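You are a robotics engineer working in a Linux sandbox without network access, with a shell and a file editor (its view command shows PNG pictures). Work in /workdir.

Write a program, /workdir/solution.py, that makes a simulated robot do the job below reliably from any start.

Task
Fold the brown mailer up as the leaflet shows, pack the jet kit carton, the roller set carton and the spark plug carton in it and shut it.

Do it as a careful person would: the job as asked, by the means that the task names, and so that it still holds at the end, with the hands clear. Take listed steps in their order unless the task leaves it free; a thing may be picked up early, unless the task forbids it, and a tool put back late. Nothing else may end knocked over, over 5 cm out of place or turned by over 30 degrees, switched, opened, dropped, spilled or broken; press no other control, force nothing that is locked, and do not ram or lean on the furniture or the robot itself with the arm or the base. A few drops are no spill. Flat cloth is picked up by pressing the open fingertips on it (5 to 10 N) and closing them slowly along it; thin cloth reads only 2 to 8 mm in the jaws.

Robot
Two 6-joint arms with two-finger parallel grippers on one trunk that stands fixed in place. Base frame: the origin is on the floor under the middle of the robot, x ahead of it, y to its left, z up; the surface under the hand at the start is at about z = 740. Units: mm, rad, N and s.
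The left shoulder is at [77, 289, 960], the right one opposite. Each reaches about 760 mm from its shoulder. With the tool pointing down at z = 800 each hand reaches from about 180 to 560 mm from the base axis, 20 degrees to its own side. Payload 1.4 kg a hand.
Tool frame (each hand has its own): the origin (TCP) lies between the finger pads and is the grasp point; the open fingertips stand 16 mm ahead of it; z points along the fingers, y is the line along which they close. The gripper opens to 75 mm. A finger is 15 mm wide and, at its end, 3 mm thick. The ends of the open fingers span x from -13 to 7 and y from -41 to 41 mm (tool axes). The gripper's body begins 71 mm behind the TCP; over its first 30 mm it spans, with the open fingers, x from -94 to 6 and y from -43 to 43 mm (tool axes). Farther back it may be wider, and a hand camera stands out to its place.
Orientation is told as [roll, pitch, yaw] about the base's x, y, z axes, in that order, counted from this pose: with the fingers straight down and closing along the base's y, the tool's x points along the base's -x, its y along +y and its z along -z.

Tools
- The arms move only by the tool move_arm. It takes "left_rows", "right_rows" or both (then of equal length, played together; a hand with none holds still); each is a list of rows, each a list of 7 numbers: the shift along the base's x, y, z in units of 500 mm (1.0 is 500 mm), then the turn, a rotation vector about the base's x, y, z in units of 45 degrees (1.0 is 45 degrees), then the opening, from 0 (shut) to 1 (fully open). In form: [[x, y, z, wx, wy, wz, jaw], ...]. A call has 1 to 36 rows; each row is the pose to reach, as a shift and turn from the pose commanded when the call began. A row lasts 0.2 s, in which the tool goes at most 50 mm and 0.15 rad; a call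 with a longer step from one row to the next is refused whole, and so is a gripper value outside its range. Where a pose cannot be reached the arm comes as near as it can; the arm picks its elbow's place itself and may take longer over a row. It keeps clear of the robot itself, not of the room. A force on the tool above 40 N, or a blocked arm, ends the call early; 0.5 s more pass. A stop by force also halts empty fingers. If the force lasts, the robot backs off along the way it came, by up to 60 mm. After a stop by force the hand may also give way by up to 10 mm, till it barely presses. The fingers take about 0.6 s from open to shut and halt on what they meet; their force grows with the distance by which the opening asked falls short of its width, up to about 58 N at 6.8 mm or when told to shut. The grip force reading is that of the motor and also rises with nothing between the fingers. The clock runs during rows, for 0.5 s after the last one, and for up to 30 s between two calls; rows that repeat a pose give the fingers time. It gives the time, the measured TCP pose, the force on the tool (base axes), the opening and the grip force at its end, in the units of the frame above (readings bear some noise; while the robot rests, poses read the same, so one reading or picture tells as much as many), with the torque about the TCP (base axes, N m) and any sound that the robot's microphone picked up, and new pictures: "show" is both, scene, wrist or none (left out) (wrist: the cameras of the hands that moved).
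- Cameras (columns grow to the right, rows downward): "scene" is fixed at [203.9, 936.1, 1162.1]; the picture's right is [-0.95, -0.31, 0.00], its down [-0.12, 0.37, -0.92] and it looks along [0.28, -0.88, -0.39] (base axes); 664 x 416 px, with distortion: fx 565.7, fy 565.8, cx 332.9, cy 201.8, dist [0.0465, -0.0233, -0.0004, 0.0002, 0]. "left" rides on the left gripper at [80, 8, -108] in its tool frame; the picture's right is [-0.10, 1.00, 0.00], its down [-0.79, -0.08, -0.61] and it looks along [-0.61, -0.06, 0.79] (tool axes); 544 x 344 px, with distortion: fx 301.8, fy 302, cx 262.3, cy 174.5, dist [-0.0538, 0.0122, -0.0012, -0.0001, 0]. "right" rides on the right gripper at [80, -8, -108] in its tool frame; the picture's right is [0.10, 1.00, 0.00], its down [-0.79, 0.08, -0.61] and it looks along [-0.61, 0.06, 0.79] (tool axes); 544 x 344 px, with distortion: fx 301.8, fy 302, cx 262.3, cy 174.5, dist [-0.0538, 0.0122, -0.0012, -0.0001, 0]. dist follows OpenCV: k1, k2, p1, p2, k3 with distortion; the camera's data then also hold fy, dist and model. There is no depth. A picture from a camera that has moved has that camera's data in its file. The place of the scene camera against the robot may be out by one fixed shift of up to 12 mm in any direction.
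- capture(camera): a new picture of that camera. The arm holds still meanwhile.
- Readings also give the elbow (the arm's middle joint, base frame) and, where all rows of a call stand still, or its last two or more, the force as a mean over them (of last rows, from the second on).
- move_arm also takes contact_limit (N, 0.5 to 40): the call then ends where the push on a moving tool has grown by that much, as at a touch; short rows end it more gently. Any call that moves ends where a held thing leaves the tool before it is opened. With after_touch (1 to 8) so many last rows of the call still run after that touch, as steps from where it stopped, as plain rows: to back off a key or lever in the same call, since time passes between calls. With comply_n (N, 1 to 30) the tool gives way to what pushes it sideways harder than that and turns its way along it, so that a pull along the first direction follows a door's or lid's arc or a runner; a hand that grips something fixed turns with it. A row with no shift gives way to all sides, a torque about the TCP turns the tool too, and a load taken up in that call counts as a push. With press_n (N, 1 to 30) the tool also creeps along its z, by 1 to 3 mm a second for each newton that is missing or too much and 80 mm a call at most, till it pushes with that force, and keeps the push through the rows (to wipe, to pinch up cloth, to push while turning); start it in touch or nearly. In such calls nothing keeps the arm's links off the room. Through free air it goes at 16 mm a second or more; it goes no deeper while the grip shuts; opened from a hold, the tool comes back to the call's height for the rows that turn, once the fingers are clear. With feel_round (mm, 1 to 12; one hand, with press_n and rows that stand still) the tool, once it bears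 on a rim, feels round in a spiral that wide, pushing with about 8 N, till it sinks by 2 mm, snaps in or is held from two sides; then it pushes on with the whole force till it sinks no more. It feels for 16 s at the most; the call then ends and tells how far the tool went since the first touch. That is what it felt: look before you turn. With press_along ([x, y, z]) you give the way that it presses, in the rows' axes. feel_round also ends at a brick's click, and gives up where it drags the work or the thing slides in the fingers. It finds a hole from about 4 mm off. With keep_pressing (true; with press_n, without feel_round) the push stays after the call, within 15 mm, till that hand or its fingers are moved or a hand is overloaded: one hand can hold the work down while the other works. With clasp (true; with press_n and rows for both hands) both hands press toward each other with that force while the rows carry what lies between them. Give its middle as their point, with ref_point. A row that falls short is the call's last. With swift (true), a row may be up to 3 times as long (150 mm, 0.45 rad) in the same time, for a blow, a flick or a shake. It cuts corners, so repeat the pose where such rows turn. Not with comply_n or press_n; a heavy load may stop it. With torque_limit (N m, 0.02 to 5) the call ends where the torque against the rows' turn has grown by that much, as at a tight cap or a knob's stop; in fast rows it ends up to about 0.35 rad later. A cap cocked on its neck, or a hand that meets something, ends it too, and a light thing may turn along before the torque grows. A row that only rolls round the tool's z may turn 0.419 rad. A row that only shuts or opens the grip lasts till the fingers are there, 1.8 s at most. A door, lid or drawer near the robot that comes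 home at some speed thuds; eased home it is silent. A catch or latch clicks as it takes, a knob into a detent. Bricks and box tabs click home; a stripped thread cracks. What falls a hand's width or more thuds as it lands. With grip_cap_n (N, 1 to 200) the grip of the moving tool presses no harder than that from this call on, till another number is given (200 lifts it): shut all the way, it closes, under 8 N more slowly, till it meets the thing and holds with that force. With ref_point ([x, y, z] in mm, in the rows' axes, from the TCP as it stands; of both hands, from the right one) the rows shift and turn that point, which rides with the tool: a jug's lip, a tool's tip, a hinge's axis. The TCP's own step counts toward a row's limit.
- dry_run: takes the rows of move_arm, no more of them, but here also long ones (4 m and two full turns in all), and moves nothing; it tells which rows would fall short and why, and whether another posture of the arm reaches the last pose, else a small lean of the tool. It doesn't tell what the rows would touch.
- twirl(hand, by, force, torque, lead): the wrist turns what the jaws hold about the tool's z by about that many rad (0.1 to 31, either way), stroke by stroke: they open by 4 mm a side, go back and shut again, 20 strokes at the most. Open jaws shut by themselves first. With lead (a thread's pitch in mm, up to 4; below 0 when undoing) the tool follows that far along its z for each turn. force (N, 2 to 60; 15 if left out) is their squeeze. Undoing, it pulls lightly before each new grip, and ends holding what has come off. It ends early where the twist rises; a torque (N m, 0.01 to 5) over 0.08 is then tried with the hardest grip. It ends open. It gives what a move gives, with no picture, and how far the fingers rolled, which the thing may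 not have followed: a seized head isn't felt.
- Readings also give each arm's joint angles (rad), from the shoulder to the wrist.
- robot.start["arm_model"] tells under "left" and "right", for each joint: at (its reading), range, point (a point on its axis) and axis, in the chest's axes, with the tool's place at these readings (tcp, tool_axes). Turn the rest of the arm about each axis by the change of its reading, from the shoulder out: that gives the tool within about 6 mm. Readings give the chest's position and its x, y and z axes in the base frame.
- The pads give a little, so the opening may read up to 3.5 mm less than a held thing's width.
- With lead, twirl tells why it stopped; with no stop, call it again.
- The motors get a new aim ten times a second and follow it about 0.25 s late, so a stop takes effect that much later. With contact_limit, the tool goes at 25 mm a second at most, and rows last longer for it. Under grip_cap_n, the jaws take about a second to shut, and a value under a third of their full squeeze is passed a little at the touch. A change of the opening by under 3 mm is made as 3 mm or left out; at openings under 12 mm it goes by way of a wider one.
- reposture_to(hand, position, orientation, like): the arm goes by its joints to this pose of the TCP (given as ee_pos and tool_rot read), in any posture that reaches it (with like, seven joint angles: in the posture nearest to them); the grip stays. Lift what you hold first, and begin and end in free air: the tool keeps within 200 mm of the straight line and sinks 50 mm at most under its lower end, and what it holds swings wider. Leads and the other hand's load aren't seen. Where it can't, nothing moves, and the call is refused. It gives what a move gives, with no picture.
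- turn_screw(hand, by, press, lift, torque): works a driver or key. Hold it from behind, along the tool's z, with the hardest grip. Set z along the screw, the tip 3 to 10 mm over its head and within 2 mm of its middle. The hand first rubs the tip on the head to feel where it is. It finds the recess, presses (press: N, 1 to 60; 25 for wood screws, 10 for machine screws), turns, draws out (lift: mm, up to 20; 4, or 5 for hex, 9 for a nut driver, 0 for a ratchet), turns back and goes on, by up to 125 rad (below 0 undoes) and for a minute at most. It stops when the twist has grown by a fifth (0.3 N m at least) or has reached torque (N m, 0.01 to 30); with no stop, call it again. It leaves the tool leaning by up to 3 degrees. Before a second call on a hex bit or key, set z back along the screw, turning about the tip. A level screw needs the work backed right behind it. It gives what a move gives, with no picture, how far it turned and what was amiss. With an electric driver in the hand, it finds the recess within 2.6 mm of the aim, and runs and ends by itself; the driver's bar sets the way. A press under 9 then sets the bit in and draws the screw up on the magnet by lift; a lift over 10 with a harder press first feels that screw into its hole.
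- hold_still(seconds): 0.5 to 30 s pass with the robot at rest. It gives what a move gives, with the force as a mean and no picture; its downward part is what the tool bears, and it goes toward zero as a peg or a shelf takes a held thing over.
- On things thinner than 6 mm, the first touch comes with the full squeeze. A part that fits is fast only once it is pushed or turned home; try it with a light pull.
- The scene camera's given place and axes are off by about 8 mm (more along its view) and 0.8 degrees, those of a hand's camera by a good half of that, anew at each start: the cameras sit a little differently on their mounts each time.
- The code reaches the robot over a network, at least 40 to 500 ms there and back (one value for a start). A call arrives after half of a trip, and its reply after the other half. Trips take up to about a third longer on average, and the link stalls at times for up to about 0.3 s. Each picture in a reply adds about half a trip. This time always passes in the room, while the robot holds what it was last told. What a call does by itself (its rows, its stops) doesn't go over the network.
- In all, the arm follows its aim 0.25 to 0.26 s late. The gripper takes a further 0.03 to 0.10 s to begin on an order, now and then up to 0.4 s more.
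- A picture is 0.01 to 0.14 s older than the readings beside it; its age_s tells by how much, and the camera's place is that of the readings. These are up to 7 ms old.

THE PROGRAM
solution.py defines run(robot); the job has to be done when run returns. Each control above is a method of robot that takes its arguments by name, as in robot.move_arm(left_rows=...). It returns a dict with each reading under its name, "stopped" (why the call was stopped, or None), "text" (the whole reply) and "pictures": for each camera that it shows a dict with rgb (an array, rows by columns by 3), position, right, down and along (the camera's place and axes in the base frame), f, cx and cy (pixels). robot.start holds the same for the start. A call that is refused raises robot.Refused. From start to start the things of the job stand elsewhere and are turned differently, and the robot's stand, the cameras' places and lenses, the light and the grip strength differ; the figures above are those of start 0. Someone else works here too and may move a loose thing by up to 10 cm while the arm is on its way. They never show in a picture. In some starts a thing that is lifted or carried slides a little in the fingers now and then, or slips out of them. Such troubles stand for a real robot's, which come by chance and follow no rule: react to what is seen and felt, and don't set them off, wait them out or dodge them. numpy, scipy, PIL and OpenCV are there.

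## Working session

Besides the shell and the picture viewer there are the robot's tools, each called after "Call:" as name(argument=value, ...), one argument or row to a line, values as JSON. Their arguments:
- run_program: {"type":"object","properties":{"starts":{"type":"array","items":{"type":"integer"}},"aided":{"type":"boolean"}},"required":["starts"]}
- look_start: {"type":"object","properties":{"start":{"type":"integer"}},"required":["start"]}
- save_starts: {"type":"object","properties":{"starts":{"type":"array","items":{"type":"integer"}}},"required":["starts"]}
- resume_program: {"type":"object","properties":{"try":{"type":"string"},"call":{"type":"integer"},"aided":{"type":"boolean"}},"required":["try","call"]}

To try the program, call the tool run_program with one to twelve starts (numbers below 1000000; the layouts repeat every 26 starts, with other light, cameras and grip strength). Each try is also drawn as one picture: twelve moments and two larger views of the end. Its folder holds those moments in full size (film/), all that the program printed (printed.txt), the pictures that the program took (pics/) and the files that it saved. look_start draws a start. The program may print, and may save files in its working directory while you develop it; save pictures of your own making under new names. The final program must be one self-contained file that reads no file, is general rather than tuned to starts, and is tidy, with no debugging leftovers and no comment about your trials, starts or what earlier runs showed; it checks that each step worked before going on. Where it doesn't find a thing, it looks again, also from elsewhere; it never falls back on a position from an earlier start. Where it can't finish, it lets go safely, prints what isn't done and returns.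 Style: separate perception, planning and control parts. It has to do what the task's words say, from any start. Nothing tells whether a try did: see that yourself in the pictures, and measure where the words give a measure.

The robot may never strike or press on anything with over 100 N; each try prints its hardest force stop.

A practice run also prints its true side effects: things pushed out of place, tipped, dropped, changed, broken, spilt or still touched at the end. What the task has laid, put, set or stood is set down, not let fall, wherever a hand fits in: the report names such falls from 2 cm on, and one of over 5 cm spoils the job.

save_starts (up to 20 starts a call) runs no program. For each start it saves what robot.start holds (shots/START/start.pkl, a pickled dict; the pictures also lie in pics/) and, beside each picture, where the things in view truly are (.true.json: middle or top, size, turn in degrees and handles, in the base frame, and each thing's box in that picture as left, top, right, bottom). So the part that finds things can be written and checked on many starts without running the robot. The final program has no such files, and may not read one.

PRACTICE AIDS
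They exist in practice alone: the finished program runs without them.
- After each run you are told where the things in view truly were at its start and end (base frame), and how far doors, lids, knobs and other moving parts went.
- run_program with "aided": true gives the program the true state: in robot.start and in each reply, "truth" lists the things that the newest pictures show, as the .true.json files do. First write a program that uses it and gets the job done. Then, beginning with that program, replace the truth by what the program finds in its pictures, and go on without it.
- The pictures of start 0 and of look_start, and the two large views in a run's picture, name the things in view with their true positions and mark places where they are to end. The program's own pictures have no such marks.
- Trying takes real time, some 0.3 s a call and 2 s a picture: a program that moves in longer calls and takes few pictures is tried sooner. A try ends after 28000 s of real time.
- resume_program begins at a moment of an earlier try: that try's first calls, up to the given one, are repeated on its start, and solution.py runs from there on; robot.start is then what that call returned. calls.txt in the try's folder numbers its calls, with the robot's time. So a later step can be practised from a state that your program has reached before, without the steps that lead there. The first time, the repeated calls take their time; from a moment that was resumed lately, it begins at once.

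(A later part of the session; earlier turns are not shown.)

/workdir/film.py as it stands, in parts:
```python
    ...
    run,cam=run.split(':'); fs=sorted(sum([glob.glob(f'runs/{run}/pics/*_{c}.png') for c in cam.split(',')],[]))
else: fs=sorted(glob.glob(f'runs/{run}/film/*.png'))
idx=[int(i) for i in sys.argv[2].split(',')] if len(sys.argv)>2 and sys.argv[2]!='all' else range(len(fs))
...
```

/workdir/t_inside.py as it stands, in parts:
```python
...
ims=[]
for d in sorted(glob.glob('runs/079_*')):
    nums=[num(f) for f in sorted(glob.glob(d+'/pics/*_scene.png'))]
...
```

View /workdir/tmp/inside.png

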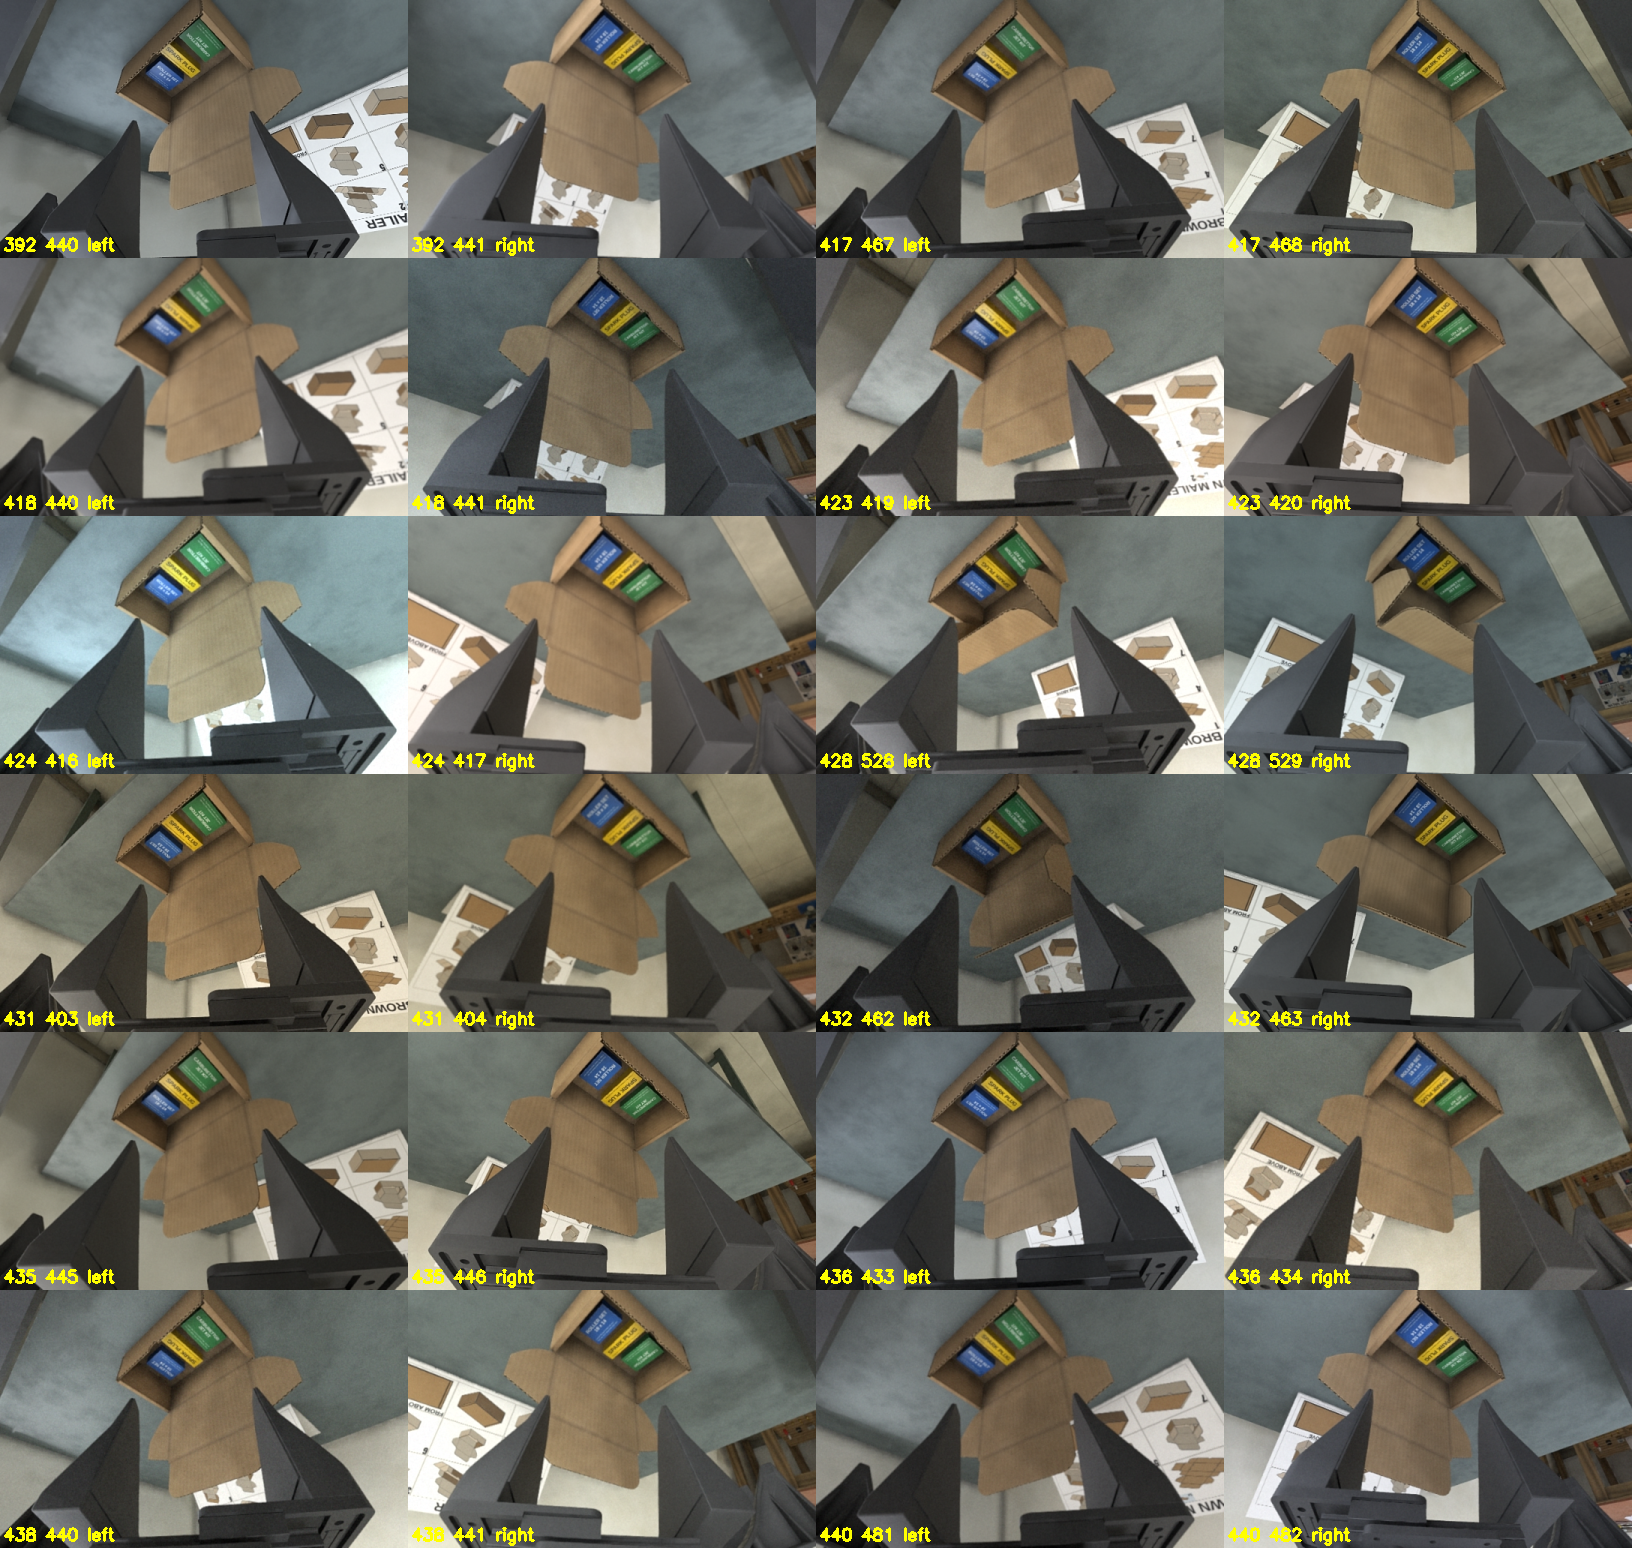

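```bash
cd /workdir && python3 - <<'E'
import cv2,glob,numpy as np
ims=[]
for d in sorted(glob.glob('runs/079_*')):
    im=cv2.imread(sorted(glob.glob(d+'/film/*.png'))[-1])
    h,w=im.shape[:2]
    im=cv2.resize(im[int(.15*h):int(.85*h),int(.15*w):int(.85*w)],(420,264))
    cv2.putText(im,d[-3:],(3,256),0,.7,(0,255,255),2); ims.append(im)
cv2.imwrite('tmp/ends.png',np.vstack([np.hstack(ims[i:i+4]) for i in range(0,12,4)]))
E
for d in runs/079_*; do cmp solution.py $d/solution.py || echo differs $d; done
python3 -m py_compile solution.py && echo compiles
grep -nE "^(import|from) " solution.py
grep -nE "open\(|imread|imwrite|pickle|np\.(load|save)|truth|TODO|debug|start [0-9]+" solution.py; grep -n "print(" solution.py
```

```text
compiles
7:import copy
8:import re
9:from collections import namedtuple
10:from contextlib import contextmanager, suppress
11:from functools import partial
12:from itertools import product
14:import cv2
15:import numpy as np
16:from scipy.optimize import least_squares
17:from scipy.spatial import ConvexHull
18:from scipy.spatial.distance import cdist
19:from scipy.spatial.transform import Rotation
335:def footprint(pose):
414:    def footprint(self):
1188:    return [footprint(pose) for pose in np.linspace(start, end, 12)] + working_area(end) + working_area(roomy_pose(end))
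1195:    carton_corners = np.vstack([carton.footprint() for carton in cartons])
1674:        footprints = [carton.footprint() for carton in self.world.cartons.values()]
1675:        self.world.table = TableMap(views, self.colours, footprints + [footprint(self.world.mailer.pose)])
2215:        others = [other.footprint() for other in self.world.cartons.values() if other is not carton]
2235:            self.set_aside(name, [footprint(self.world.mailer.pose)])
2465:            if table.read(room, world.cartons[name].footprint()).min() < 12:
2583:                print(f"Trying again to {name}: {trouble}.")
2593:            print(f"Stopped: {trouble}.  Not done: {'; '.join(name for name, _ in steps[done:])}.")
2597:    print("The mailer is folded, packed and shut.")
```

View /workdir/tmp/ends.png

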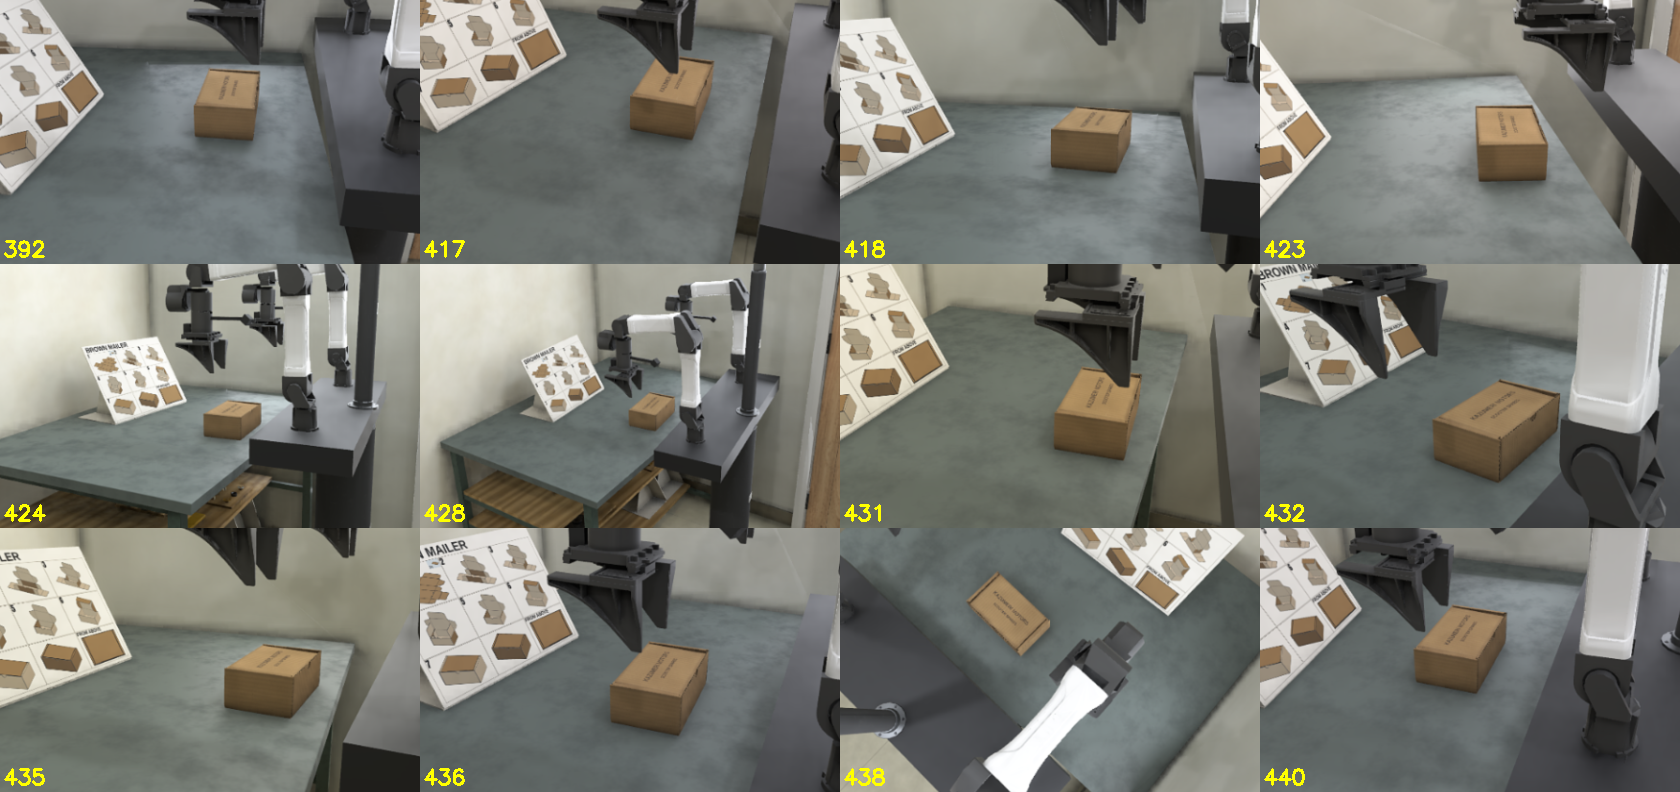

